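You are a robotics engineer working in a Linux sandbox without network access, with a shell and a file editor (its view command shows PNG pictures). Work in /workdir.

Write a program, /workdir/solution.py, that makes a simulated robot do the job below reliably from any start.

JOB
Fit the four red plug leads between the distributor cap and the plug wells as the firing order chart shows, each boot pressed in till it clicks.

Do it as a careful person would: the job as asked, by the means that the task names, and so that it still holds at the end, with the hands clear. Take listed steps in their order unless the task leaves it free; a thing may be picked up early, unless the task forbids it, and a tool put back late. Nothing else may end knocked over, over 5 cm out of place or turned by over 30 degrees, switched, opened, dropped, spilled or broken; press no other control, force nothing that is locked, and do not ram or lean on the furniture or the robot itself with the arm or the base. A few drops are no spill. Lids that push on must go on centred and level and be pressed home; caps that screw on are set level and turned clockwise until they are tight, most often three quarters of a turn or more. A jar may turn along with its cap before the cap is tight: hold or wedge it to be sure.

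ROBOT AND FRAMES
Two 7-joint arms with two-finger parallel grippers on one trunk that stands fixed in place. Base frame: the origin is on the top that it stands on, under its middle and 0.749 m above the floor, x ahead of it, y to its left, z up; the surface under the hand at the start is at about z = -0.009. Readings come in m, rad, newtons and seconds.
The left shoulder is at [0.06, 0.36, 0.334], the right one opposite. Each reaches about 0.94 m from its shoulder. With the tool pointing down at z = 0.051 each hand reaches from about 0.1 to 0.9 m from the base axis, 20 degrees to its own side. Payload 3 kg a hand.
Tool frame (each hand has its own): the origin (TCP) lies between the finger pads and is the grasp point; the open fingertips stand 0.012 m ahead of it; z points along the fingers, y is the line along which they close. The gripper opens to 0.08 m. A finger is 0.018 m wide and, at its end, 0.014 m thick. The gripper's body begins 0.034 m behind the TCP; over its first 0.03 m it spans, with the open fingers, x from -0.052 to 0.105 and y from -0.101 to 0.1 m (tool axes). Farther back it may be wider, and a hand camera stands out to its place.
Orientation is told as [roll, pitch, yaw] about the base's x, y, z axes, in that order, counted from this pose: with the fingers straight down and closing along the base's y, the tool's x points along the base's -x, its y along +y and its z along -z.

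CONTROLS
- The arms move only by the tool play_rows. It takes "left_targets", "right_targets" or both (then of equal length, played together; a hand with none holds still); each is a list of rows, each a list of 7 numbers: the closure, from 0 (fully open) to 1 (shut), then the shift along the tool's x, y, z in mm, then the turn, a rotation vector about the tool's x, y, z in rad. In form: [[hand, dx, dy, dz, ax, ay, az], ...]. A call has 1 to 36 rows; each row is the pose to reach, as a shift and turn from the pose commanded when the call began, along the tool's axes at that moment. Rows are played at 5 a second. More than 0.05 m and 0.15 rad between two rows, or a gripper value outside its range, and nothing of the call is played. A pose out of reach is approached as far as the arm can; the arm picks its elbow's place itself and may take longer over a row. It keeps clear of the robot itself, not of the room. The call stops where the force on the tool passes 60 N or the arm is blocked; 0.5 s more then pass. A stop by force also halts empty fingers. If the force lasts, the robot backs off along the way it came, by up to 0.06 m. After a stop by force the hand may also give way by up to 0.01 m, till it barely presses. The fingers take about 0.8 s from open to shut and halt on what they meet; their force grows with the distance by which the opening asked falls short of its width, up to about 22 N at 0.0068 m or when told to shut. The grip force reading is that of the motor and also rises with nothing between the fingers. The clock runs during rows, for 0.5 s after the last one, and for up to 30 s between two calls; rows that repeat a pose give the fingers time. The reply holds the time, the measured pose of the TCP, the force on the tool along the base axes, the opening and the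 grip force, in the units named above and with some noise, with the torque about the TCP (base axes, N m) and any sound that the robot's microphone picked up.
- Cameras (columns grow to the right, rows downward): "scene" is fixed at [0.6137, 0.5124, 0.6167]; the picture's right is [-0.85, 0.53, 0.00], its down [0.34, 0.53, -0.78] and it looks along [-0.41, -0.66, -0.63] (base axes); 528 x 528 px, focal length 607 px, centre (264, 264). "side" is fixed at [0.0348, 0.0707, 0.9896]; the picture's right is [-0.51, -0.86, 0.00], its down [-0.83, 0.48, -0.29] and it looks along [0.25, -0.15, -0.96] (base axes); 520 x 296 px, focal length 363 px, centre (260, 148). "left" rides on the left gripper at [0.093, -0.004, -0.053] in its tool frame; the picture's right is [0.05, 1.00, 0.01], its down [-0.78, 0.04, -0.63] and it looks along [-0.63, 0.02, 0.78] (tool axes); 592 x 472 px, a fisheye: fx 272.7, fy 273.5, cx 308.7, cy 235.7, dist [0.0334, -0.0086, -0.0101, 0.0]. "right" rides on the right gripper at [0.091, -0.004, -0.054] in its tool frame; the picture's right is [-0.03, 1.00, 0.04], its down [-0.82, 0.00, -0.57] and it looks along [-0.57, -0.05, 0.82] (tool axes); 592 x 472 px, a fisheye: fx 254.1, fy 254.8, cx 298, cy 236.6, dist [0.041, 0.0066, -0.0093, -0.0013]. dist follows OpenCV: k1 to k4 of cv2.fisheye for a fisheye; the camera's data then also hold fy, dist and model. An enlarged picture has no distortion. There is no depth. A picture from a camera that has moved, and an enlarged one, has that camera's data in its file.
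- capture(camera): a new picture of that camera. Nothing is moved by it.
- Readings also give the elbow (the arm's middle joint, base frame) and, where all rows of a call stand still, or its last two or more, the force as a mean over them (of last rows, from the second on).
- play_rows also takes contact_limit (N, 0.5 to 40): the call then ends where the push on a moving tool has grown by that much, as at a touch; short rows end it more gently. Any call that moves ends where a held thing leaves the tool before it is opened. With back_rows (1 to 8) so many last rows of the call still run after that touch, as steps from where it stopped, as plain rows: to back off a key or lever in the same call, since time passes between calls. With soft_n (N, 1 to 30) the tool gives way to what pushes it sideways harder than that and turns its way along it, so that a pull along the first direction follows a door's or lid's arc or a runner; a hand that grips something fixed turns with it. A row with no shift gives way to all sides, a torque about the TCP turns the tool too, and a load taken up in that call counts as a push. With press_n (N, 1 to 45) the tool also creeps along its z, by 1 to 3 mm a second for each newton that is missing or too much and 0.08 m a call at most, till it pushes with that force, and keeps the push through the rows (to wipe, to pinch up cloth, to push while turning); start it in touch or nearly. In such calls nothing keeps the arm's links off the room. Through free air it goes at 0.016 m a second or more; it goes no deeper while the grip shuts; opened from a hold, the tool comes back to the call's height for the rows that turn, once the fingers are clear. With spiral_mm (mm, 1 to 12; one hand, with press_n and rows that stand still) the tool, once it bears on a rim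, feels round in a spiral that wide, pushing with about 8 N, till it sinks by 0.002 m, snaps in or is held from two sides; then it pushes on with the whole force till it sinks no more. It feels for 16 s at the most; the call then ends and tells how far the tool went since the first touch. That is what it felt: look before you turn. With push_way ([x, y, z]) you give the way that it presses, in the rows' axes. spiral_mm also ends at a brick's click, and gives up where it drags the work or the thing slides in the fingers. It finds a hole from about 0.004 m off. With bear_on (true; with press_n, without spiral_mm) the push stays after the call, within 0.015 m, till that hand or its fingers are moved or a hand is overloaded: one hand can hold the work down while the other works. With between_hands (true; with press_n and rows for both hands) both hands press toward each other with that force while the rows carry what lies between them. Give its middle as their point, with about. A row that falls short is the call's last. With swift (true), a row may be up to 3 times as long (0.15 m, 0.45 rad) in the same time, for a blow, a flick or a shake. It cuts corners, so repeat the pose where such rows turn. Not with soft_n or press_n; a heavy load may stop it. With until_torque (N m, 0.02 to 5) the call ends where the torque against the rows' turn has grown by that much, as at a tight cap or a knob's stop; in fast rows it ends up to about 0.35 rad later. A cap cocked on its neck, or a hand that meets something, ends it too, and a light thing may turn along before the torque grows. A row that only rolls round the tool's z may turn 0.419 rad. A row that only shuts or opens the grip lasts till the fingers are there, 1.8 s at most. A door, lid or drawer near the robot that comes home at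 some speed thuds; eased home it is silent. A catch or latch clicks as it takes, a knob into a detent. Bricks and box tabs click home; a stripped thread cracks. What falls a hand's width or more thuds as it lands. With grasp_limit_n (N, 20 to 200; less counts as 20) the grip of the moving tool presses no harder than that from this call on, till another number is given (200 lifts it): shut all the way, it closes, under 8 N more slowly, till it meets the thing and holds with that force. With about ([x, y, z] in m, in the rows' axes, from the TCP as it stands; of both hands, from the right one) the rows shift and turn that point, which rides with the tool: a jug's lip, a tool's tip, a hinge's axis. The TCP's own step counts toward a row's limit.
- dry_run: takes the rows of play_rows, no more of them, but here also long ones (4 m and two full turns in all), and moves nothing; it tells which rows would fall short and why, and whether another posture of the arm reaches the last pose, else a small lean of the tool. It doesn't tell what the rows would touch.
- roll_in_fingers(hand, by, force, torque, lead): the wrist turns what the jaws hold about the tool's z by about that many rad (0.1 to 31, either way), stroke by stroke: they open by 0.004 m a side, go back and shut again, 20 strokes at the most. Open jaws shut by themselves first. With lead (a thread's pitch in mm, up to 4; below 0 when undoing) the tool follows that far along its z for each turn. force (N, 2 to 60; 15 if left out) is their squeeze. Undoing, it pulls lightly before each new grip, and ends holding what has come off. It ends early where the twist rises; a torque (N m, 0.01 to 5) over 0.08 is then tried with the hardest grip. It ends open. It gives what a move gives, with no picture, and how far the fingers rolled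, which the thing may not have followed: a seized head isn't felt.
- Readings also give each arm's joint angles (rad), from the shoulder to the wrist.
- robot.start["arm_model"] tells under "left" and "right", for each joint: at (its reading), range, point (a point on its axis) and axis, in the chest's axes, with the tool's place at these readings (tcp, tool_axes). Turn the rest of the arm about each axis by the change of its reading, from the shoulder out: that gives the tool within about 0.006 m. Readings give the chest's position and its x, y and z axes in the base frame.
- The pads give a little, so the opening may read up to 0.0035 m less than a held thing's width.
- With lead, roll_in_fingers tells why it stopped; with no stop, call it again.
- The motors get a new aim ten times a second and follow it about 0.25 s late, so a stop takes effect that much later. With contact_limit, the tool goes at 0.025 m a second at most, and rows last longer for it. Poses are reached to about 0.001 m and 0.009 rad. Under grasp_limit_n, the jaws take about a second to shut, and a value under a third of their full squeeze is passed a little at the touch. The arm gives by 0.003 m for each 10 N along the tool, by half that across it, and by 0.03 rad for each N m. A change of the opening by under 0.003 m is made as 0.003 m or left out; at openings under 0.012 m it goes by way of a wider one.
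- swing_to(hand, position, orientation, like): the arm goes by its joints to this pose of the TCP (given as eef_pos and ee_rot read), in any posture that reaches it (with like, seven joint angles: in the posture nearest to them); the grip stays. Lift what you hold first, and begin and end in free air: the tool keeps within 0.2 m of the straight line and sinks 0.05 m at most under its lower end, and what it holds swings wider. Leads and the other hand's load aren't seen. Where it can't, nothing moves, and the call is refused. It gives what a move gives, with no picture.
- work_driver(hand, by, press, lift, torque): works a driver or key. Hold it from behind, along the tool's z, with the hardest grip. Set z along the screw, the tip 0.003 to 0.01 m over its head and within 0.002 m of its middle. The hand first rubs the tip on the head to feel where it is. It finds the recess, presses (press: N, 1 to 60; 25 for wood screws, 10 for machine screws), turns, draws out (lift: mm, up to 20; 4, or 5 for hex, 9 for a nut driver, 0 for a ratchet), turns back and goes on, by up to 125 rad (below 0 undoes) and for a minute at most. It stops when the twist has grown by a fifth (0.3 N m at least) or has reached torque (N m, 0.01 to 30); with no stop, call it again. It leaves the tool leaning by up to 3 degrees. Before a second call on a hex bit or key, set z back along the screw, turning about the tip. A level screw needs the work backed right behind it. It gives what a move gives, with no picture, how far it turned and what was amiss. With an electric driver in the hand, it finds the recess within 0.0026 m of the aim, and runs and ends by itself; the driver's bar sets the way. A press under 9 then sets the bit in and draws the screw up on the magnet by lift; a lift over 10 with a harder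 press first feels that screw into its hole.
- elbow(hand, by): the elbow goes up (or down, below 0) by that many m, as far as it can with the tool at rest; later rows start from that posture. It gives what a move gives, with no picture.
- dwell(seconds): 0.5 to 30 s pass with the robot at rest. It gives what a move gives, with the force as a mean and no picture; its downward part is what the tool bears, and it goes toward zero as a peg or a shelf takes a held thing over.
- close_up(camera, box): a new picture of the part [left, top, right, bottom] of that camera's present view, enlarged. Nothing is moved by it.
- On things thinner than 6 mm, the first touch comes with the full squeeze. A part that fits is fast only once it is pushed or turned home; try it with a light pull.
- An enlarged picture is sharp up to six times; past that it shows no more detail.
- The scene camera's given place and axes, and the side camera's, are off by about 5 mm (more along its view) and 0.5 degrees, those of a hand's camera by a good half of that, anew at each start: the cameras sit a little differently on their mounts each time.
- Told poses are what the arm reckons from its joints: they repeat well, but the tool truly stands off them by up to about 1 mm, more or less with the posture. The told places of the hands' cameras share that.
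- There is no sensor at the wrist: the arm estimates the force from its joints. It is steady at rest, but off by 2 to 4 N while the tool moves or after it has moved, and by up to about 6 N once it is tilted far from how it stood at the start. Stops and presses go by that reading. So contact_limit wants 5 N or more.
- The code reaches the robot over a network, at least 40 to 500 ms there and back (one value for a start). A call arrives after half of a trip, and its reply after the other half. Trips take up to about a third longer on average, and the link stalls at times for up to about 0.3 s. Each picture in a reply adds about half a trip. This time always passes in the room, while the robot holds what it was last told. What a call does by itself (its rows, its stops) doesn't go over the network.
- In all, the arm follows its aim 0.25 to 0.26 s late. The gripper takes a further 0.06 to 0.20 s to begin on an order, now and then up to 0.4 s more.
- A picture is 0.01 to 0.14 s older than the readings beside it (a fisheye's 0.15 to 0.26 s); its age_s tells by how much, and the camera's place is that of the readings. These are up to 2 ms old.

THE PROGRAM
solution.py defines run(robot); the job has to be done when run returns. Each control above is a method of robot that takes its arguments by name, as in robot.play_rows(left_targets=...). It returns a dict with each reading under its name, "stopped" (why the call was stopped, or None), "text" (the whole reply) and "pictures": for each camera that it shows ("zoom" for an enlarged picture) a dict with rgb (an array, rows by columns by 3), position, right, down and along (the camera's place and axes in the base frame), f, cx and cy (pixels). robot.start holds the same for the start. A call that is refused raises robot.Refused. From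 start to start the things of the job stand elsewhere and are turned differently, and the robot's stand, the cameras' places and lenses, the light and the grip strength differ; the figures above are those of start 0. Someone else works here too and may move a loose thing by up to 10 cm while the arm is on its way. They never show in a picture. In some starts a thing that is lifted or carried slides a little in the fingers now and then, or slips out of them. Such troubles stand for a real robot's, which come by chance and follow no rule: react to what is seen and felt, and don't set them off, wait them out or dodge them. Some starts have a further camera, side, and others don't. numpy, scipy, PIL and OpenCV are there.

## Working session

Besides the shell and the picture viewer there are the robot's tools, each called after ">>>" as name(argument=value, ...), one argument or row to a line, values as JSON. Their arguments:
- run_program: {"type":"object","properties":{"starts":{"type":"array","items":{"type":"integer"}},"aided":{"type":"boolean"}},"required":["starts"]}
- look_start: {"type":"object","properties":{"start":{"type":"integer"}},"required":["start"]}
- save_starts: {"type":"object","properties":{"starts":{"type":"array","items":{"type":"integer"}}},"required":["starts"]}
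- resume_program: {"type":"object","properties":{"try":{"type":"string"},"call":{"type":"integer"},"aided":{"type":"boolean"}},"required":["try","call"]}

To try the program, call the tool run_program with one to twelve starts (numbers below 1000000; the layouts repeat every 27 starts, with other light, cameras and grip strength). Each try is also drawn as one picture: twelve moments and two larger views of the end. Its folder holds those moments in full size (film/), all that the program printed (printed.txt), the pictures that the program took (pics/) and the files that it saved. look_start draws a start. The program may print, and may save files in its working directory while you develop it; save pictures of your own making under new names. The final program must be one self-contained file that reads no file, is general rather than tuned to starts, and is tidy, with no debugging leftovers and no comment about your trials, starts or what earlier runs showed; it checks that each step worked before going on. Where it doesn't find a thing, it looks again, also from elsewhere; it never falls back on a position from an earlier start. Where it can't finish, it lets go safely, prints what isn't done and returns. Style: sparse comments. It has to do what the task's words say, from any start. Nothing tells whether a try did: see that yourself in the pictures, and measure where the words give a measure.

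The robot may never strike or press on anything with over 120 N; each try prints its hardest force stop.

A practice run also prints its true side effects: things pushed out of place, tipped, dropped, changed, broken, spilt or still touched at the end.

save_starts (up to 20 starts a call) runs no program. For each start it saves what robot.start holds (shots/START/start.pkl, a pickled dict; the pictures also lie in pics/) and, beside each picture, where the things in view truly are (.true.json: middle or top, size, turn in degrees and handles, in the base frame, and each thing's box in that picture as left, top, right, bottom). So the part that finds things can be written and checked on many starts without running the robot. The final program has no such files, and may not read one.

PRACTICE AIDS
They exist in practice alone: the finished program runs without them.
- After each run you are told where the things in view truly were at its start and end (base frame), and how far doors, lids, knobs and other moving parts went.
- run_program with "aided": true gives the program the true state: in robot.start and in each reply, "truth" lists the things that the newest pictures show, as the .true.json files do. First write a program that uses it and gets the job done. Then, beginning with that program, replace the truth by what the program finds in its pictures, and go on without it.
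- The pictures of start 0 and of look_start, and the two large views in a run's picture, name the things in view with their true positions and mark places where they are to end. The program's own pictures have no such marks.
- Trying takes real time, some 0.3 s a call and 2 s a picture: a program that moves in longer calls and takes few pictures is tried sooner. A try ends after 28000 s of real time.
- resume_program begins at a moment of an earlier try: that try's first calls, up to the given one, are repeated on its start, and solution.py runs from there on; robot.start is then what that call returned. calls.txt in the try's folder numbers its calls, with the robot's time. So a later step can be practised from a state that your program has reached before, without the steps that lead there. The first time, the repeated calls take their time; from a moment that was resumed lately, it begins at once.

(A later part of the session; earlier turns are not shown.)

```bash
cd /workdir && awk '/^PLAN 3/{f=1} /^SCAN 5/{f=0} f' runs/024_start68/dbg.txt | grep -v -E "^PRESS|capture|close_up" | tail -27 | sed -E 's/ +/ /g; s/stopped in.*//' | cut -c1-150
```

```text
#245 play_rows left 421.2 [0.4385, -0.1568, 0.0834] F [-1.8, 6.5, 13.5] w 0.0191 q [ 0.66 1.33 0.96 0.97 -1.3 2.07 -3.49] 
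#246 play_rows left 423.6 [0.4382, -0.1563, 0.0826] F [-0.3, 4.2, 19.8] w 0.0191 q [ 0.65 1.33 0.96 0.99 -1.3 2.06 -3.48] 
#247 play_rows left 426.0 [0.4383, -0.1561, 0.0821] F [-1.7, 6.4, 27.8] w 0.0191 q [ 0.64 1.32 0.96 1.01 -1.3 2.05 -3.47] 
#248 play_rows left 428.4 [0.4386, -0.1563, 0.0727] F [0.9, 0.4, 26.2] w 0.0191 q [ 0.65 1.34 0.95 0.99 -1.3 2.04 -3.48] 
#249 play_rows left 430.8 [0.4383, -0.1568, 0.071] F [-1.8, 5.2, 38.2] w 0.0191 q [ 0.66 1.34 0.94 0.97 -1.3 2.05 -3.48] heard: snap
#250 play_rows left 433.3 [0.4384, -0.1567, 0.071] F [4.5, -4.4, 3.4] w 0.0191 q [ 0.66 1.34 0.94 0.97 -1.29 2.04 -3.48] 
#251 play_rows left 434.9 [0.4384, -0.1568, 0.071] F [-0.4, 1.7, 0.9] w 0.0281 q [ 0.66 1.34 0.94 0.97 -1.29 2.04 -3.48] 
#252 play_rows left 437.2 [0.4286, -0.1825, 0.0866] F [-1.1, 1.5, -0.3] w 0.0281 q [ 0.8 1.39 0.91 0.75 -1.29 2.1 -3.57] 
#253 play_rows left 438.6 [0.4286, -0.1826, 0.0866] F [-1.0, 1.6, -0.7] w 0.06 q [ 0.81 1.4 0.91 0.73 -1.3 2.1 -3.58] 
#254 swing_to left 440.5 [0.4346, -0.1879, 0.1034] F [0.6, 2.1, -0.2] w 0.06 q [ 0.8 1.37 0.91 0.74 -1.29 2.09 -3.55] dq 0.02
#255 swing_to left 441.4 [0.4441, -0.1963, 0.1293] F [-1.8, 1.3, -1.4] w 0.06 q [ 0.78 1.32 0.92 0.74 -1.27 2.07 -3.5 ] dq 0.04
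#256 swing_to left 442.4 [0.4509, -0.201, 0.148] F [-0.8, 0.9, -1.7] w 0.06 q [ 0.78 1.3 0.92 0.74 -1.26 2.06 -3.48] dq 0.06
#257 swing_to left 443.2 [0.4595, -0.2075, 0.1761] F [0.3, 2.2, -0.8] w 0.06 q [ 0.77 1.25 0.93 0.74 -1.25 2.04 -3.44] dq 0.08
#258 swing_to left 444.2 [0.4652, -0.2112, 0.1944] F [0.3, 0.8, -0.9] w 0.06 q [ 0.77 1.23 0.93 0.72 -1.24 2.03 -3.42] dq 0.10
#259 swing_to left 445.3 [0.5606, -0.186, 0.3192] F [-1.4, 1.9, 1.0] w 0.06 q [ 0.72 1.03 0.78 0.81 -1.41 1.93 -3.36] dq 0.12
TROUBLE the cameras could not be brought over the bench
#260 swing_to right 480.5 [0.5036, -0.0641, 0.4187] F [-0.1, 1.4, -1.6] w 0.0598 q [0.46 0.26 0.03 1.48 0.24 1.92 0.75] dq 0.01
#263 swing_to right 482.4 [0.5183, -0.0284, 0.3977] F [-0.7, 0.6, -1.9] w 0.0598 q [0.48 0.47 0.07 1.23 0.2 2.04 0.67] dq 0.03
#266 swing_to left 485.5 [0.4587, -0.2679, 0.1807] F [-0.1, -0.1, 0.4] w 0.06 q [ 0.7 1.11 0.89 1.04 -1.3 1.66 -2.38] dq 0.06
#267 swing_to left 487.7 [0.2224, -0.0192, 0.1778] F [0.1, 0.0, -0.6] w 0.06 q [ 0.54 0.66 0.81 1.87 -0.43 1.92 -1.96] dq 0.00
#268 swing_to left 491.8 [0.254, 0.1698, 0.41] F [0.2, 2.1, -0.7] w 0.06 q [ 0.44 -0.94 0.2 2.62 0.23 1.5 0.49] dq 0.01
#271 swing_to left 493.9 [0.3744, 0.2113, 0.3789] F [-1.2, 1.2, 0.2] w 0.06 q [ 0.24 -0.43 0.04 2.36 0.27 1.58 0.17] dq 0.00
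#274 swing_to left 496.4 [0.5149, 0.2366, 0.3717] F [-2.3, 2.4, -0.3] w 0.06 q [0.08 0.24 0.05 1.66 0.29 2.01 0.01] dq 0.01
#277 swing_to right 499.8 [0.2871, -0.1266, 0.4157] F [-0.2, 0.2, -0.3] w 0.0598 q [ 0.51 -0.81 0.18 2.56 0.24 1.34 0.63] dq 0.01
CHECK [0.82, 0.79, 0.71, 0.72]
links [[0.1, 0.55, 0.55, 0.55], [0.55, 0.06, 0.55, 0.55], [0.55, 0.55, 0.02, 0.55], [0.55, 0.55, 0.55, 0.02]]
links []
```

>>> run_program(
  starts=[72,73,76,78,79,81],
  aided=true,
)

```text
start 72: the program ran to its end; ended at 1334 s after 644 calls; force stops 0; side effects: none; picture: runs/025_start72/film.png
truly, at the start (base frame, m): plug lead middle [0.146, -0.025, 0.005]; short lead boot middle [0.096, 0.189, 0.008], turned 13.0 degrees; long lead boot middle [0.198, -0.252, 0.01], turned 13.0 degrees; plug lead middle [0.207, -0.007, 0.005]; short lead boot middle [0.157, 0.207, 0.008], turned 13.0 degrees; long lead boot middle [0.258, -0.234, 0.01], turned 13.0 degrees; plug lead middle [0.274, -0.106, 0.005]; short lead boot middle [0.247, 0.112, 0.008], turned 7.0 degrees; long lead boot middle [0.303, -0.337, 0.01], turned 7.0 degrees; plug lead middle [0.32, -0.04, 0.005]; short lead boot middle [0.284, 0.176, 0.008], turned 9.0 degrees; long lead boot middle [0.357, -0.271, 0.01], turned 9.0 degrees; firing order chart middle [0.634, -0.064, 0.134], turned -78.0 degrees; shimmed tappet middle [0.41, -0.402, 0.014], turned -75.0 degrees; shimmed tappet middle [0.534, -0.381, 0.014], turned -90.0 degrees; shimmed tappet middle [0.355, -0.42, 0.014], turned -83.0 degrees
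truly, at the end (base frame, m): plug lead middle [0.403, 0.009, 0.204]; short lead boot middle [0.372, 0.082, 0.096], turned -36.0 degrees; long lead boot middle [0.416, -0.052, 0.071], turned 153.0 degrees; plug lead middle [0.433, -0.083, 0.19]; short lead boot middle [0.423, 0.044, 0.096], turned 53.0 degrees; long lead boot middle [0.441, -0.207, 0.071], turned 154.0 degrees; plug lead middle [0.399, -0.037, 0.203]; short lead boot middle [0.379, 0.037, 0.096], turned 54.0 degrees; long lead boot middle [0.424, -0.104, 0.071], turned 49.0 degrees; plug lead middle [0.432, -0.037, 0.193]; short lead boot middle [0.416, 0.089, 0.096], turned -37.0 degrees; long lead boot middle [0.432, -0.156, 0.071], turned -174.0 degrees; camshaft middle [0.465, -0.54, 0.042], turned -171.0 degrees; shimmed tappet middle [0.341, -0.49, 0.014], turned -93.0 degrees
Looking again: the fingers did not close on the lead.
All four leads are fitted.

start 73: the program ran to its end; ended at 1136 s after 606 calls; force stops 0; side effects: none; picture: runs/025_start73/film.png
truly, at the start (base frame, m): plug lead middle [0.197, 0.094, -0.004]; short lead boot middle [0.203, 0.311, -0.002], turned -2.0 degrees; long lead boot middle [0.189, -0.137, 0.001], turned -2.0 degrees; plug lead middle [0.252, 0.034, -0.004]; short lead boot middle [0.257, 0.252, -0.002], turned -1.0 degrees; long lead boot middle [0.247, -0.196, 0.001], turned -1.0 degrees; plug lead middle [0.296, 0.055, -0.004]; short lead boot middle [0.296, 0.273, -0.002], turned 0.0 degrees; long lead boot middle [0.295, -0.175, 0.001], turned 0.0 degrees; plug lead middle [0.346, -0.003, -0.004]; short lead boot middle [0.346, 0.215, -0.002], turned 0.0 degrees; long lead boot middle [0.345, -0.233, 0.001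], turned 0.0 degrees; firing order chart middle [0.655, 0.05, 0.12], turned -87.0 degrees; shimmed tappet middle [0.51, -0.324, 0.004], turned -78.0 degrees
truly, at the end (base frame, m): plug lead middle [0.423, 0.118, 0.187]; short lead boot middle [0.411, 0.186, 0.08], turned 51.0 degrees; long lead boot middle [0.431, 0.058, 0.057], turned 54.0 degrees; plug lead middle [0.451, 0.07, 0.177]; short lead boot middle [0.453, 0.186, 0.08], turned -34.0 degrees; long lead boot middle [0.431, -0.039, 0.057], turned 168.0 degrees; plug lead middle [0.442, 0.022, 0.177]; short lead boot middle [0.452, 0.144, 0.08], turned 29.0 degrees; long lead boot middle [0.431, -0.087, 0.057], turned 165.0 degrees; plug lead middle [0.416, 0.074, 0.186]; short lead boot middle [0.411, 0.144, 0.08], turned 51.0 degrees; long lead boot middle [0.431, 0.01, 0.057], turned 67.0 degrees; camshaft middle [0.399, -0.432, 0.029], turned 180.0 degrees
All four leads are fitted.

start 76: the program ran to its end; ended at 1218 s after 720 calls; force stops 0; side effects: none; picture: runs/025_start76/film.png
truly, at the start (base frame, m): plug lead middle [0.118, 0.017, -0.004]; short lead boot middle [0.025, 0.215, -0.001], turned 25.0 degrees; long lead boot middle [0.215, -0.192, 0.001], turned 25.0 degrees; plug lead middle [0.182, -0.073, -0.004]; short lead boot middle [0.089, 0.125, -0.001], turned 22.0 degrees; long lead boot middle [0.286, -0.279, 0.001], turned 27.0 degrees; plug lead middle [0.228, -0.05, -0.004]; short lead boot middle [0.121, 0.141, -0.001], turned 29.0 degrees; long lead boot middle [0.34, -0.252, 0.001], turned 29.0 degrees; plug lead middle [0.204, 0.062, -0.004]; short lead boot middle [0.085, 0.245, -0.001], turned 33.0 degrees; long lead boot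 middle [0.329, -0.133, 0.001], turned 33.0 degrees; firing order chart middle [0.555, 0.083, 0.116], turned -65.0 degrees; camshaft middle [0.556, -0.401, 0.029], turned -150.0 degrees; shimmed tappet middle [0.454, -0.318, 0.004], turned -103.0 degrees; shimmed tappet middle [0.504, -0.287, 0.004], turned -28.0 degrees
truly, at the end (base frame, m): plug lead middle [0.349, 0.058, 0.18]; short lead boot middle [0.287, 0.161, 0.082], turned 69.0 degrees; long lead boot middle [0.385, -0.048, 0.058], turned 176.0 degrees; plug lead middle [0.315, 0.046, 0.192]; short lead boot middle [0.271, 0.103, 0.082], turned -105.0 degrees; long lead boot middle [0.36, -0.005, 0.059], turned -17.0 degrees; plug lead middle [0.322, 0.084, 0.174]; short lead boot middle [0.249, 0.14, 0.082], turned -28.0 degrees; long lead boot middle [0.335, 0.038, 0.058], turned -32.0 degrees; plug lead middle [0.364, 0.022, 0.18]; short lead boot middle [0.309, 0.124, 0.082], turned 64.0 degrees; long lead boot middle [0.41, -0.091, 0.058], turned -173.0 degrees
All four leads are fitted.

start 78: the program ran to its end; ended at 1094 s after 520 calls; force stops 0; side effects: none; picture: runs/025_start78/film.png
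truly, at the start (base frame, m): plug lead middle [0.171, -0.033, -0.002]; short lead boot middle [0.099, 0.175, 0.001], turned 19.0 degrees; long lead boot middle [0.248, -0.254, 0.003], turned 19.0 degrees; plug lead middle [0.231, 0.046, -0.002]; short lead boot middle [0.182, 0.26, 0.001], turned 13.0 degrees; long lead boot middle [0.281, -0.182, 0.003], turned 13.0 degrees; plug lead middle [0.273, 0.047, -0.002]; short lead boot middle [0.225, 0.261, 0.001], turned 13.0 degrees; long lead boot middle [0.324, -0.181, 0.003], turned 13.0 degrees; plug lead middle [0.321, 0.119, -0.002]; short lead boot middle [0.285, 0.336, 0.001], turned 9.0 degrees; long lead boot middle [0.357, -0.112, 0.003], turned 9.0 degrees; firing order chart middle [0.601, 0.187, 0.125], turned -85.0 degrees; shimmed tappet middle [0.585, -0.295, 0.005], turned -43.0 degrees; shimmed tappet middle [0.487, -0.306, 0.005], turned -94.0 degrees; camshaft middle [0.483, -0.405, 0.032], turned -167.0 degrees
truly, at the end (base frame, m): plug lead middle [0.395, 0.095, 0.198]; short lead boot middle [0.362, 0.167, 0.09], turned 62.0 degrees; long lead boot middle [0.416, 0.028, 0.064], turned 150.0 degrees; plug lead middle [0.383, 0.145, 0.197]; short lead boot middle [0.352, 0.212, 0.09], turned 71.0 degrees; long lead boot middle [0.405, 0.08, 0.064], turned 137.0 degrees; plug lead middle [0.425, 0.047, 0.183]; short lead boot middle [0.407, 0.177, 0.09], turned 62.0 degrees; long lead boot middle [0.44, -0.075, 0.064], turned 176.0 degrees; plug lead middle [0.422, 0.097, 0.186]; short lead boot middle [0.397, 0.222, 0.09], turned 47.0 degrees; long lead boot middle [0.428, -0.023, 0.064], turned -170.0 degrees
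Looking again: the cameras could not be brought over the bench.
Looking again: the cameras could not be brought over the bench.
Looking again: the cameras could not be brought over the bench.
Looking again: the cameras could not be brought over the bench.
All four leads are fitted.

start 79: the program ran to its end; ended at 1093 s after 554 calls; force stops 0; side effects: none; picture: runs/025_start79/film.png
truly, at the start (base frame, m): plug lead middle [0.181, 0.053, -0.001]; short lead boot middle [0.262, 0.257, -0.001], turned -21.0 degrees; long lead boot middle [0.088, -0.162, 0.002], turned -27.0 degrees; plug lead middle [0.175, 0.003, -0.004]; short lead boot middle [0.161, 0.223, -0.001], turned -1.0 degrees; long lead boot middle [0.188, -0.23, 0.002], turned 0.0 degrees; plug lead middle [0.25, -0.03, -0.004]; short lead boot middle [0.261, 0.189, -0.001], turned -3.0 degrees; long lead boot middle [0.238, -0.264, 0.002], turned -3.0 degrees; plug lead middle [0.316, 0.087, -0.004]; short lead boot middle [0.343, 0.305, -0.001], turned -7.0 degrees; long lead boot middle [0.287, -0.145, 0.002], turned -7.0 degrees; firing order chart middle [0.621, -0.051, 0.115], turned -95.0 degrees; shimmed tappet middle [0.443, -0.387, 0.003], turned -67.0 degrees; shimmed tappet middle [0.317, -0.374, 0.003], turned -132.0 degrees; camshaft middle [0.334, -0.521, 0.029], turned 177.0 degrees
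truly, at the end (base frame, m): plug lead middle [0.405, -0.07, 0.182]; short lead boot middle [0.423, 0.059, 0.088], turned 47.0 degrees; long lead boot middle [0.385, -0.192, 0.063], turned 86.0 degrees; plug lead middle [0.397, 0.033, 0.196]; short lead boot middle [0.38, 0.108, 0.088], turned -50.0 degrees; long lead boot middle [0.394, -0.033, 0.064], turned -173.0 degrees; plug lead middle [0.382, -0.021, 0.194]; short lead boot middle [0.377, 0.062, 0.088], turned 49.0 degrees; long lead boot middle [0.391, -0.086, 0.063], turned 54.0 degrees; plug lead middle [0.414, -0.021, 0.185]; short lead boot middle [0.426, 0.105, 0.088], turned -51.0 degrees; long lead boot middle [0.388, -0.139, 0.063], turned 179.0 degrees; camshaft middle [0.334, -0.521, 0.029], turned 177.0 degrees
All four leads are fitted.

start 81: the program ran to its end; ended at 570 s after 376 calls; force stops 0; side effects: none; picture: runs/025_start81/film.png
truly, at the start (base frame, m): plug lead middle [0.203, -0.009, -0.004]; short lead boot middle [0.225, 0.207, -0.001], turned -6.0 degrees; long lead boot middle [0.178, -0.238, 0.001], turned -6.0 degrees; plug lead middle [0.219, -0.115, -0.004]; short lead boot middle [0.254, 0.1, -0.001], turned -9.0 degrees; long lead boot middle [0.181, -0.342, 0.001], turned -9.0 degrees; plug lead middle [0.27, -0.185, 0.0]; short lead boot middle [0.29, 0.03, -0.001], turned 172.0 degrees; long lead boot middle [0.292, -0.41, 0.001], turned 15.0 degrees; plug lead middle [0.3, -0.025, 0.001]; short lead boot middle [0.378, 0.176, -0.001], turned 154.0 degrees; long lead boot middle [0.273, -0.25, 0.002], turned 2.0 degrees; firing order chart middle [0.591, -0.137, 0.121], turned -103.0 degrees; shimmed tappet middle [0.419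, -0.525, 0.004], turned -53.0 degrees; shimmed tappet middle [0.305, -0.536, 0.004], turned -110.0 degrees; camshaft middle [0.295, -0.616, 0.034], turned 171.0 degrees
truly, at the end (base frame, m): plug lead middle [0.203, -0.009, -0.004]; short lead boot middle [0.225, 0.207, -0.001], turned -6.0 degrees; long lead boot middle [0.178, -0.238, 0.001], turned -6.0 degrees; plug lead middle [0.418, -0.126, 0.177]; short lead boot middle [0.445, -0.015, 0.08], turned 2.0 degrees; long lead boot middle [0.387, -0.232, 0.056], turned 87.0 degrees; plug lead middle [0.29, -0.186, 0.003]; short lead boot middle [0.309, 0.025, -0.001], turned -178.0 degrees; long lead boot middle [0.307, -0.405, 0.001], turned 15.0 degrees; plug lead middle [0.364, -0.13, 0.097]; short lead boot middle [0.438, -0.056, 0.08], turned -37.0 degrees; long lead boot middle [0.278, -0.253, 0.002], turned -7.0 degrees; camshaft middle [0.295, -0.616, 0.034], turned 171.0 degrees; shimmed tappet middle [0.305, -0.536, 0.004], turned -110.0 degrees; shimmed tappet middle [0.419, -0.525, 0.004], turned -53.0 degrees
Looking again: the boot is no longer where it was.
Looking again: the next lead was not made out.
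Looking again: the next lead was not made out.
Looking again: the next lead was not made out.
Looking again: the next lead was not made out.
Looking again: the fingers did not close on the lead.
Not done: no boot in tower 1, well 1, tower 2, well 2, well 4.
```

```bash
cd /workdir && python3 dev/sum.py 025_start81 025_start78 | cut -c1-200; python3 dev/sum.py 025_start72 025_start73 025_start76 025_start79 | grep -E "==|T:|h- |ref|STOP|cpu|P[0-9]* P|P50" | cut -c1-200; cat dev/d2.py
```

```text
== 025_start81
0) llllssss --* --* -- -- | h5 s (-18,20,0) l c2.2 g0.3 sl50 ro0 sk0 az-12 #55 P39!
1) llllsss 5- --* -- --* | h2 l (-12,-13,3) l c5.4 g0.9 sl50 ro0 sk-15 az-17 #108 P39!
2) lllsss 52 -- --* -- | h6 s (-7,30,0) l c2.4 g0.3 sl50 ro0 sk0 az-6 #182 P39!
3) lllss 52 6-(0.438) --* -- | h3 l (-11,12,2) l c5.0 g2.5 sl50 ro33 sk15 az-12 #240 T:the boot is no longer where it was
4) lllss 52 -- -- T:the next lead was not made out
5) lllss 52 -- -- T:the next lead was not made out
6) llss 52 -- -- T:the next lead was not made out
7) lllsss 52 -- -- --* T:the next lead was not made out
8) lllss 52 6-(0.439) --* -- | h3 l (-11,12,2) l c5.4 g2.5 sl50 ro20 sk-15 az-12 #340 T:the fingers did not close on the lead
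9) lllss 52 -- --
cpu 124 rssMB 563
== 025_start78
0) llllssss -- -- -- -- | h5 s (-6,27,0) r c5.8 g0.8 sl57 ro0 sk0 az12 #56 P!
1) llllsss 5- -- -- -- | h2 l (-5,-13,4) r c3.0 g0.9 sl50 ro-29 sk0 az6 #104 P!
2) lllsss 52 -- -- -- | h6 s (-13,21,0) r c3.3 g0.9 sl64 ro0 sk0 az28 #160 P!
3) lllss 52 6- -- -- | h3 l (-9,-18,3) l c2.4 g0.4 sl57 ro0 sk0 az70 #212 P! T:the cameras could not be brought over th T:the cameras could not be brought over th T:the cameras could not be brought ov
8) llss 52 63 -- -- | h4 s (-17,22,0) r c4.0 g0.5 sl57 ro0 sk0 az36 #298 P!
9) lls 52 63 4- -- | h0 l (-11,-13,3) r c2.5 g0.4 sl50 ro-11 sk0 az6 #348 P!
10) ls 52 63 40 -- | h7 s (-27,15,0) r c4.3 g1.0 sl64 ro0 sk0 az28 #407 P!
11) l 52 63 40 7- | h1 l (-15,-18,3) r c2.6 g0.4 sl50 ro-34 sk0 az6 #457 P!
12)  52 63 40 71
cpu 593 rssMB 551
== 025_start72
7) l 52 63 40 7- | h1 l (-13,-19,3) r c5.4 g2.4 sl50 ro40 sk-28 az0 #491 T:the fingers did not close on the lead
8) l 52 63 40 7- | h- l (-13,-19,3) l c7.6 g0.9 sl70 ro0 sk0 az-118 #526
cpu 214 rssMB 544
== 025_start73
2) lllsss 52 -- -- -- | h6 s (-13,21,0) l c4.0 g1.0 sl50 ro0 sk15 az6 #159 ref ref ref P!
6) ls 52 63 40 -- | h- s (-8,15,0) l c11.7 g7.0 sl95 ro0 sk-7 az-83 #389
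7) ls 52 63 40 -- | h- s (-7,17,0) r c9.2 g4.4 sl86 ro1 sk32 az83 #435
cpu 208 rssMB 535
== 025_start76
2) lllsss 52 -- -- -- | h- s (-10,30,0) r c12.7 g4.8 sl73 ro0 sk-20 az105 #173
5) llss 52 63 -- -- | h- s (-15,19,0) r c10.5 g4.7 sl93 ro0 sk-23 az-73 #327
8) ls 52 63 40 -- | h- s (-20,19,0) l c11.5 g5.6 sl92 ro0 sk-5 az-89 #506
9) ls 52 63 40 -- | h- s (-19,23,0) l c10.6 g5.1 sl91 ro0 sk19 az-84 #552
cpu 257 rssMB 539
== 025_start79
7) l 52 63 40 7- | h- l (-11,-19,4) l c8.8 g0.8 sl52 ro0 sk0 az-117 #443
cpu 176 rssMB 527
exec(open('/workdir/dev/common.py').read())
ims=[]
for a in sys.argv[1:]:
    d,ns=a.split(':')
    for n in ns.split(','):
        o=scan_of('runs/'+d,int(n)); im=topview(o); im=np.vstack([im[60:440],im[520:]])[:,40:720]
        im=cv2.resize(im,None,fx=.62,fy=.62,interpolation=cv2.INTER_AREA); cv2.putText(im,d[9:]+':'+n,(3,14),0,.5,(255,0,0),1); im[-1]=0; im[:,-1]=0; ims.append(im)
save('v',ims,min(4,len(ims)))
```

View /workdir/runs/025_start81/film.png

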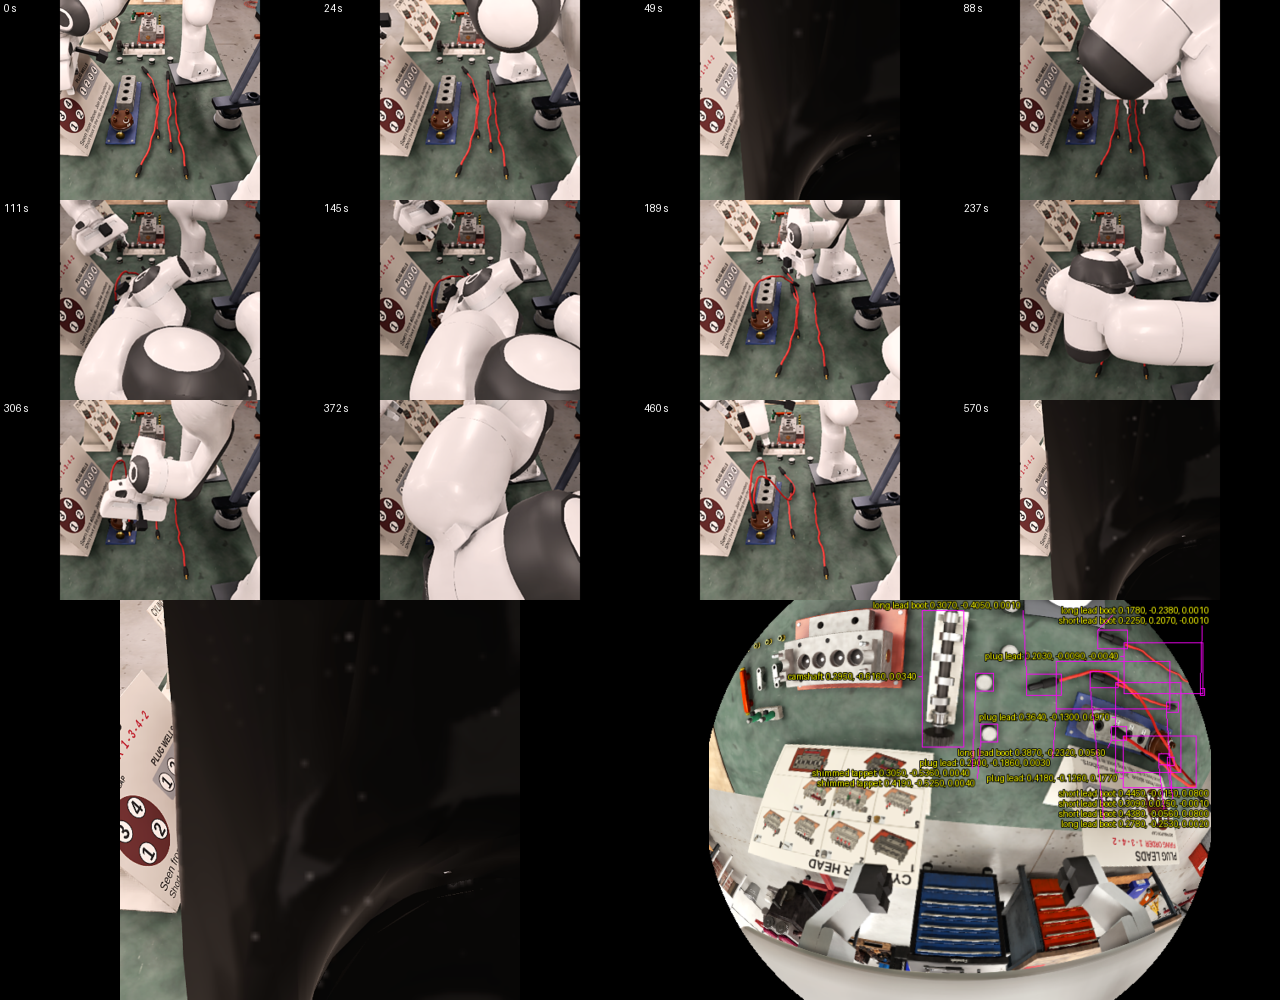

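```bash
cd /workdir && python3 dev/d2.py 025_start81:0,2,3,4 && cat dev/parts/20_see.py | sed -n 245,435p
```

```text
    around = steep * (np.abs(np.arange(61) - peak[:, None]) < 3 * pace)
    mass = np.maximum(around - 0.6 * around.max(axis=1)[:, None], 1e-9)
    found = inner + (mass @ share / mass.sum(axis=1))[:, None] * (outer - inner)
    weights = ramp(steep[rows, peak], 3, 25) * ramp(falling[rows, peak], 0.5, 2) * sample(features(view), found)[:, 3]
    return found, unit(outer - inner), weights


def measure_held(views, guess):
    """The boot's pose in the fingers, from pictures in tool axes; its score is the share of its edges that fit."""
    kind, grip = guess.kind, guess.tip @ guess.way
    axes = frame(guess.way, [0, 1, 0])
    spread = np.array([0.001, 0.002, 0.005, 0.03, 0.13])

    def posed(x):
        way = unit(guess.way + x[..., 3:] @ axes[:, :2].T)
        return Boot(kind, guess.at(grip) + x[..., :3] @ axes.T + grip * way, way)

    def misses(x, edges):
        boot = posed(x[None])
        pixels = [view.project(outline(kind, boot.tip, boot.way, view.pose.p, 0, 4)[0][0, 0]) for view in views]
        return np.array([np.sum((at - found) * normals, axis=1) * norm(view.pose.p) / view.f[0]
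                         for view, at, (found, normals, _) in zip(views, pixels, edges)])

    def residuals(x, edges, weights, noise):
        off = misses(x, edges) / noise
        return np.append(0.5 * weights * off / np.sqrt(1 + off ** 2 / 4), x / spread)

    starts = np.random.default_rng(4).normal(0, spread, (6000, 5))
    scores = boot_scores(views, kind, posed(starts).tip, posed(starts).way, 0.0015)
    fits = []
    for x in starts[np.argsort(0.005 * norm(starts / spread) ** 2 - scores)[:5]]:
        for reach, noise in ((0.003, 5e-4), (0.002, 3e-4), (0.0015, 2e-4)):
            edges = [true_edges(view, posed(x), reach) for view in views]
            weights = np.array([edge[2] for edge in edges])
            x = least_squares(residuals, x, x_scale=spread, max_nfev=6, args=(edges, weights, noise)).x
        fits.append(posed(x))
        fits[-1].score = np.mean(np.sqrt(weights) * np.exp(-(misses(x, edges) / 5e-4) ** 2))
    return max(fits, key=lambda boot: boot.score)


def find_boots(views, cloud, kinds, known):
    """The boots at the cables' ends, other than the known ones."""
    tree = cKDTree(cloud)
    roots = cloud[thinned(cloud, 0.005)]
    roots = roots[sphere_gap(roots, spheres([boot.root for boot in known], 0.012)) > 0]
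    ways = np.array([np.linalg.svd(cloud[near] - cloud[near].mean(axis=0), full_matrices=False)[2][0]
                     for near in tree.query_ball_point(roots, 0.016)])
    roots, ways = np.repeat(np.vstack([roots, roots]), 40, axis=0), np.repeat(np.vstack([ways, -ways]), 40, axis=0)
    random = np.random.default_rng(2)
    roots = roots + ways * random.uniform(0, 0.007, (len(ways), 1))
    ways = unit(ways + random.normal(0, 0.2, ways.shape))
    cores = roots[:, None] + ways[:, None] * np.array([[0.006], [0.016], [0.028]])
    values = np.array([sample(features(view), view.project(cores)) for view in views])
    light = np.sum(np.minimum(-values[..., 0], 110) * values[..., 3], axis=(0, 2)) + 110
    keep = np.argsort(light / (values[..., 3].sum(axis=(0, 2)) + 1))[:2500]
    roots, ways = roots[keep], ways[keep]
    candidates = []
    for kind in kinds:
        tips = roots + kind.length * ways
        scores = boot_scores(views, kind, tips, ways, 0.003)
        for _ in range(10):
            k = scores.argmax()
            if scores[k] < 0.15:
                break
            near = best_views(views, tips[k], 5)
            fan = unit(ways[k] + random.normal(0, 0.15, (500, 3)))
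            ends = roots[k] + random.normal(0, 0.0015, fan.shape) + kind.length * fan
            best = boot_scores(near, kind, ends, fan, 0.003).argmax()
            candidates.append(fit_boot(near, Boot(kind, ends[best], fan[best]), 0.002, 0.08))
            scores[norm(roots - roots[k]) + 0.02 * norm(ways - ways[k]) < 0.022] = -1
    boots = []
    for boot in sorted(candidates, key=lambda boot: -boot.score):
        others = known + boots
        if boot.score > 0.3 and boot.clear_of(others) and sum(other.kind.name == boot.kind.name for other in others) < 4:
            boots.append(boot)
    return boots


# ---------------------------------------------------------------- whole leads

STEP = 0.008


@dataclass(eq=False)
class Lead:
    short: Boot
    long: Boot
    line: np.ndarray

    @property
    def length(self):
        return norm(np.diff(self.line, axis=0)).sum()

    @property
    def course(self):
        """The middle line from tip to tip."""
        return np.vstack([np.linspace(self.short.tip, self.short.root, 7), self.line[1:-1],
                          np.linspace(self.long.root, self.long.tip, 10)])

    def mate(self, boot):
        return self.long if boot.kind.name == "short" else self.short

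    def has(self, boot):
        return any(norm(end.middle - boot.middle) < 0.013 for end in (self.short, self.long))


def follow_cable(views, start, boots, leads):
    """Smooth lines along red cable from a boot, one step longer each time, as (lines, costs), the best first."""
    random = np.random.default_rng(3)
    cover = np.vstack([boot.balls() for boot in boots])
    taken = spheres([point for lead in leads for point in np.linspace(lead.line[:-1], lead.line[1:], 3, axis=1)], 0.004)
    lines, ways, costs = start.root[None, None], -start.way[None], np.zeros(1)
    for _ in range(int(0.52 / STEP)):
        parent = random.integers(0, len(ways), 5000)
        new = unit(ways[parent] + random.normal(0, 0.2, (len(parent), 3)))
        points = lines[parent, -1] + STEP * new
        miss = np.maximum(ramp(cable_score(views, points), 0.75, 0.15), 0.6 * (sphere_gap(points, taken) < 0))
        miss *= np.where(sphere_gap(points, cover) < 0.008, 0.5, 1)
        total = costs[parent] + miss + 1.5 * norm(new - ways[parent]) ** 2
        keep = np.argsort(total)
        keep = keep[thinned(points[keep] + 0.012 * new[keep], 0.004)[:250]]
        lines, ways, costs = np.hstack([lines[parent[keep]], points[keep, None]]), new[keep], total[keep]
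        yield lines, costs


def arrivals(traces, end):
    """The (cost per step, line) of the traces that lead into a boot."""
    for lines, costs in traces:
        off, ways = lines[:, -1] - end.root, unit(lines[:, -1] - lines[:, -2])
        final = costs + (norm(across(off, end.way)) / 0.004) ** 2 + 3 * norm(ways - end.way) ** 2
        final[norm(off) > STEP] = np.inf
        if final.min() < np.inf:
            yield final.min() / lines.shape[1], np.vstack([lines[final.argmin(), :-1], end.root])


def centred(views, line):
    """The line moved onto the cable's middle."""
    smooth = line.copy()
    smooth[2:-2] = ndimage.gaussian_filter1d(line, 1.2, axis=0)[2:-2]
    axes, around = frame(np.gradient(smooth, axis=0), [0.3, 0.1, 1]), np.linspace(-0.004, 0.004, 13)
    points = smooth[:, None] + grid(around, around, [0]).reshape(-1, 3) @ axes.transpose(0, 2, 1)
    scores = ndimage.gaussian_filter1d(cable_score(views, points), 1.2, axis=0)
    weights = np.maximum(scores - 0.9 * scores.max(axis=1)[:, None], 1e-9)[..., None]
    return np.sum(points * weights, axis=1) / weights.sum(axis=1)


def lead_of(start, end, line):
    return Lead(start, end, line) if start.kind.name == "short" else Lead(end, start, line[::-1])


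def pair_up(traces, wells, lengths):
    """The leads that the traces make of their boots; all are of one length, and `lengths` gathers the measures of it."""
    shorts, longs = ([boot for boot in traces if boot.kind.name == name] for name in ("short", "long"))
    taken, options = [wells[short.hole] for short in shorts if short.seated], []
    for short in shorts:
        fitted = [long for long in longs if short.seated and long.hole == wells[short.hole]]
        found = [(cost, lead_of(start, end, line)) for long in fitted or longs if fitted or long.hole not in taken
                 for start, end in ((short, long), (long, short)) for cost, line in arrivals(traces[start], end)]
        lengths += [lead.length for cost, lead in sorted(found, key=lambda option: option[0])[:1] if cost < 0.4]
        options += found
    costs, best = np.full((len(shorts), len(longs)), 0.55), {}
    for cost, lead in options if lengths else ():
        cost += 0.1 * ((lead.length - np.median(lengths)) / 0.025) ** 2
        pair = shorts.index(lead.short), longs.index(lead.long)
        if cost < costs[pair]:
            costs[pair], best[pair] = cost, lead
    dbg('links', costs.round(2).tolist())
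    return [best[pair] for pair in zip(*linear_sum_assignment(costs)) if pair in best]


def link_boots(views, boots, kinds, wells, lengths):
    """Pair the boots along their cables; where a boot's mate is hidden, it lies where the cable ends."""
    def single(boot):
        return not any(lead.has(boot) for lead in leads)

    leads, filled = [], [boot.hole for boot in boots if boot.seated]
    for _ in range(2):
        traces = {boot: list(follow_cable(views, boot, boots, leads)) for boot in boots if single(boot)}
        leads += pair_up(traces, wells, lengths)
    waiting = [boot for boot in traces if boot.hole in wells and wells[boot.hole] not in filled]
    for boot in [boot for boot in traces if not boot.seated] + waiting if lengths else ():
        lines, costs = traces[boot][:round(np.median(lengths) / STEP)][-1]
        if len(leads) < 4 and costs[0] < 0.4 * len(lines[0]) and single(boot):
            kind, way = kinds[boot.kind.name == "short"], unit(lines[0, -1] - lines[0, -4])
            guess = Boot(kind, lines[0, -1] + kind.length * way, way)
            mates = [mate for mate in waiting if kind.name == "short" and norm(mate.root - guess.root) < 0.07]
            mates.append(fit_boot(best_views(views, guess.middle, 5), guess, 0.005, 0.15, tries=1500))
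            if mates[0].clear_of([end for lead in leads for end in (lead.short, lead.long)]):
                leads.append(lead_of(boot, mates[0], lines[0]))
            dbg('guessed', kind.name, costs[0] / len(lines[0]), mates[0].score)
    return [replace(lead, line=centred(views, lead.line)) for lead in leads]
```

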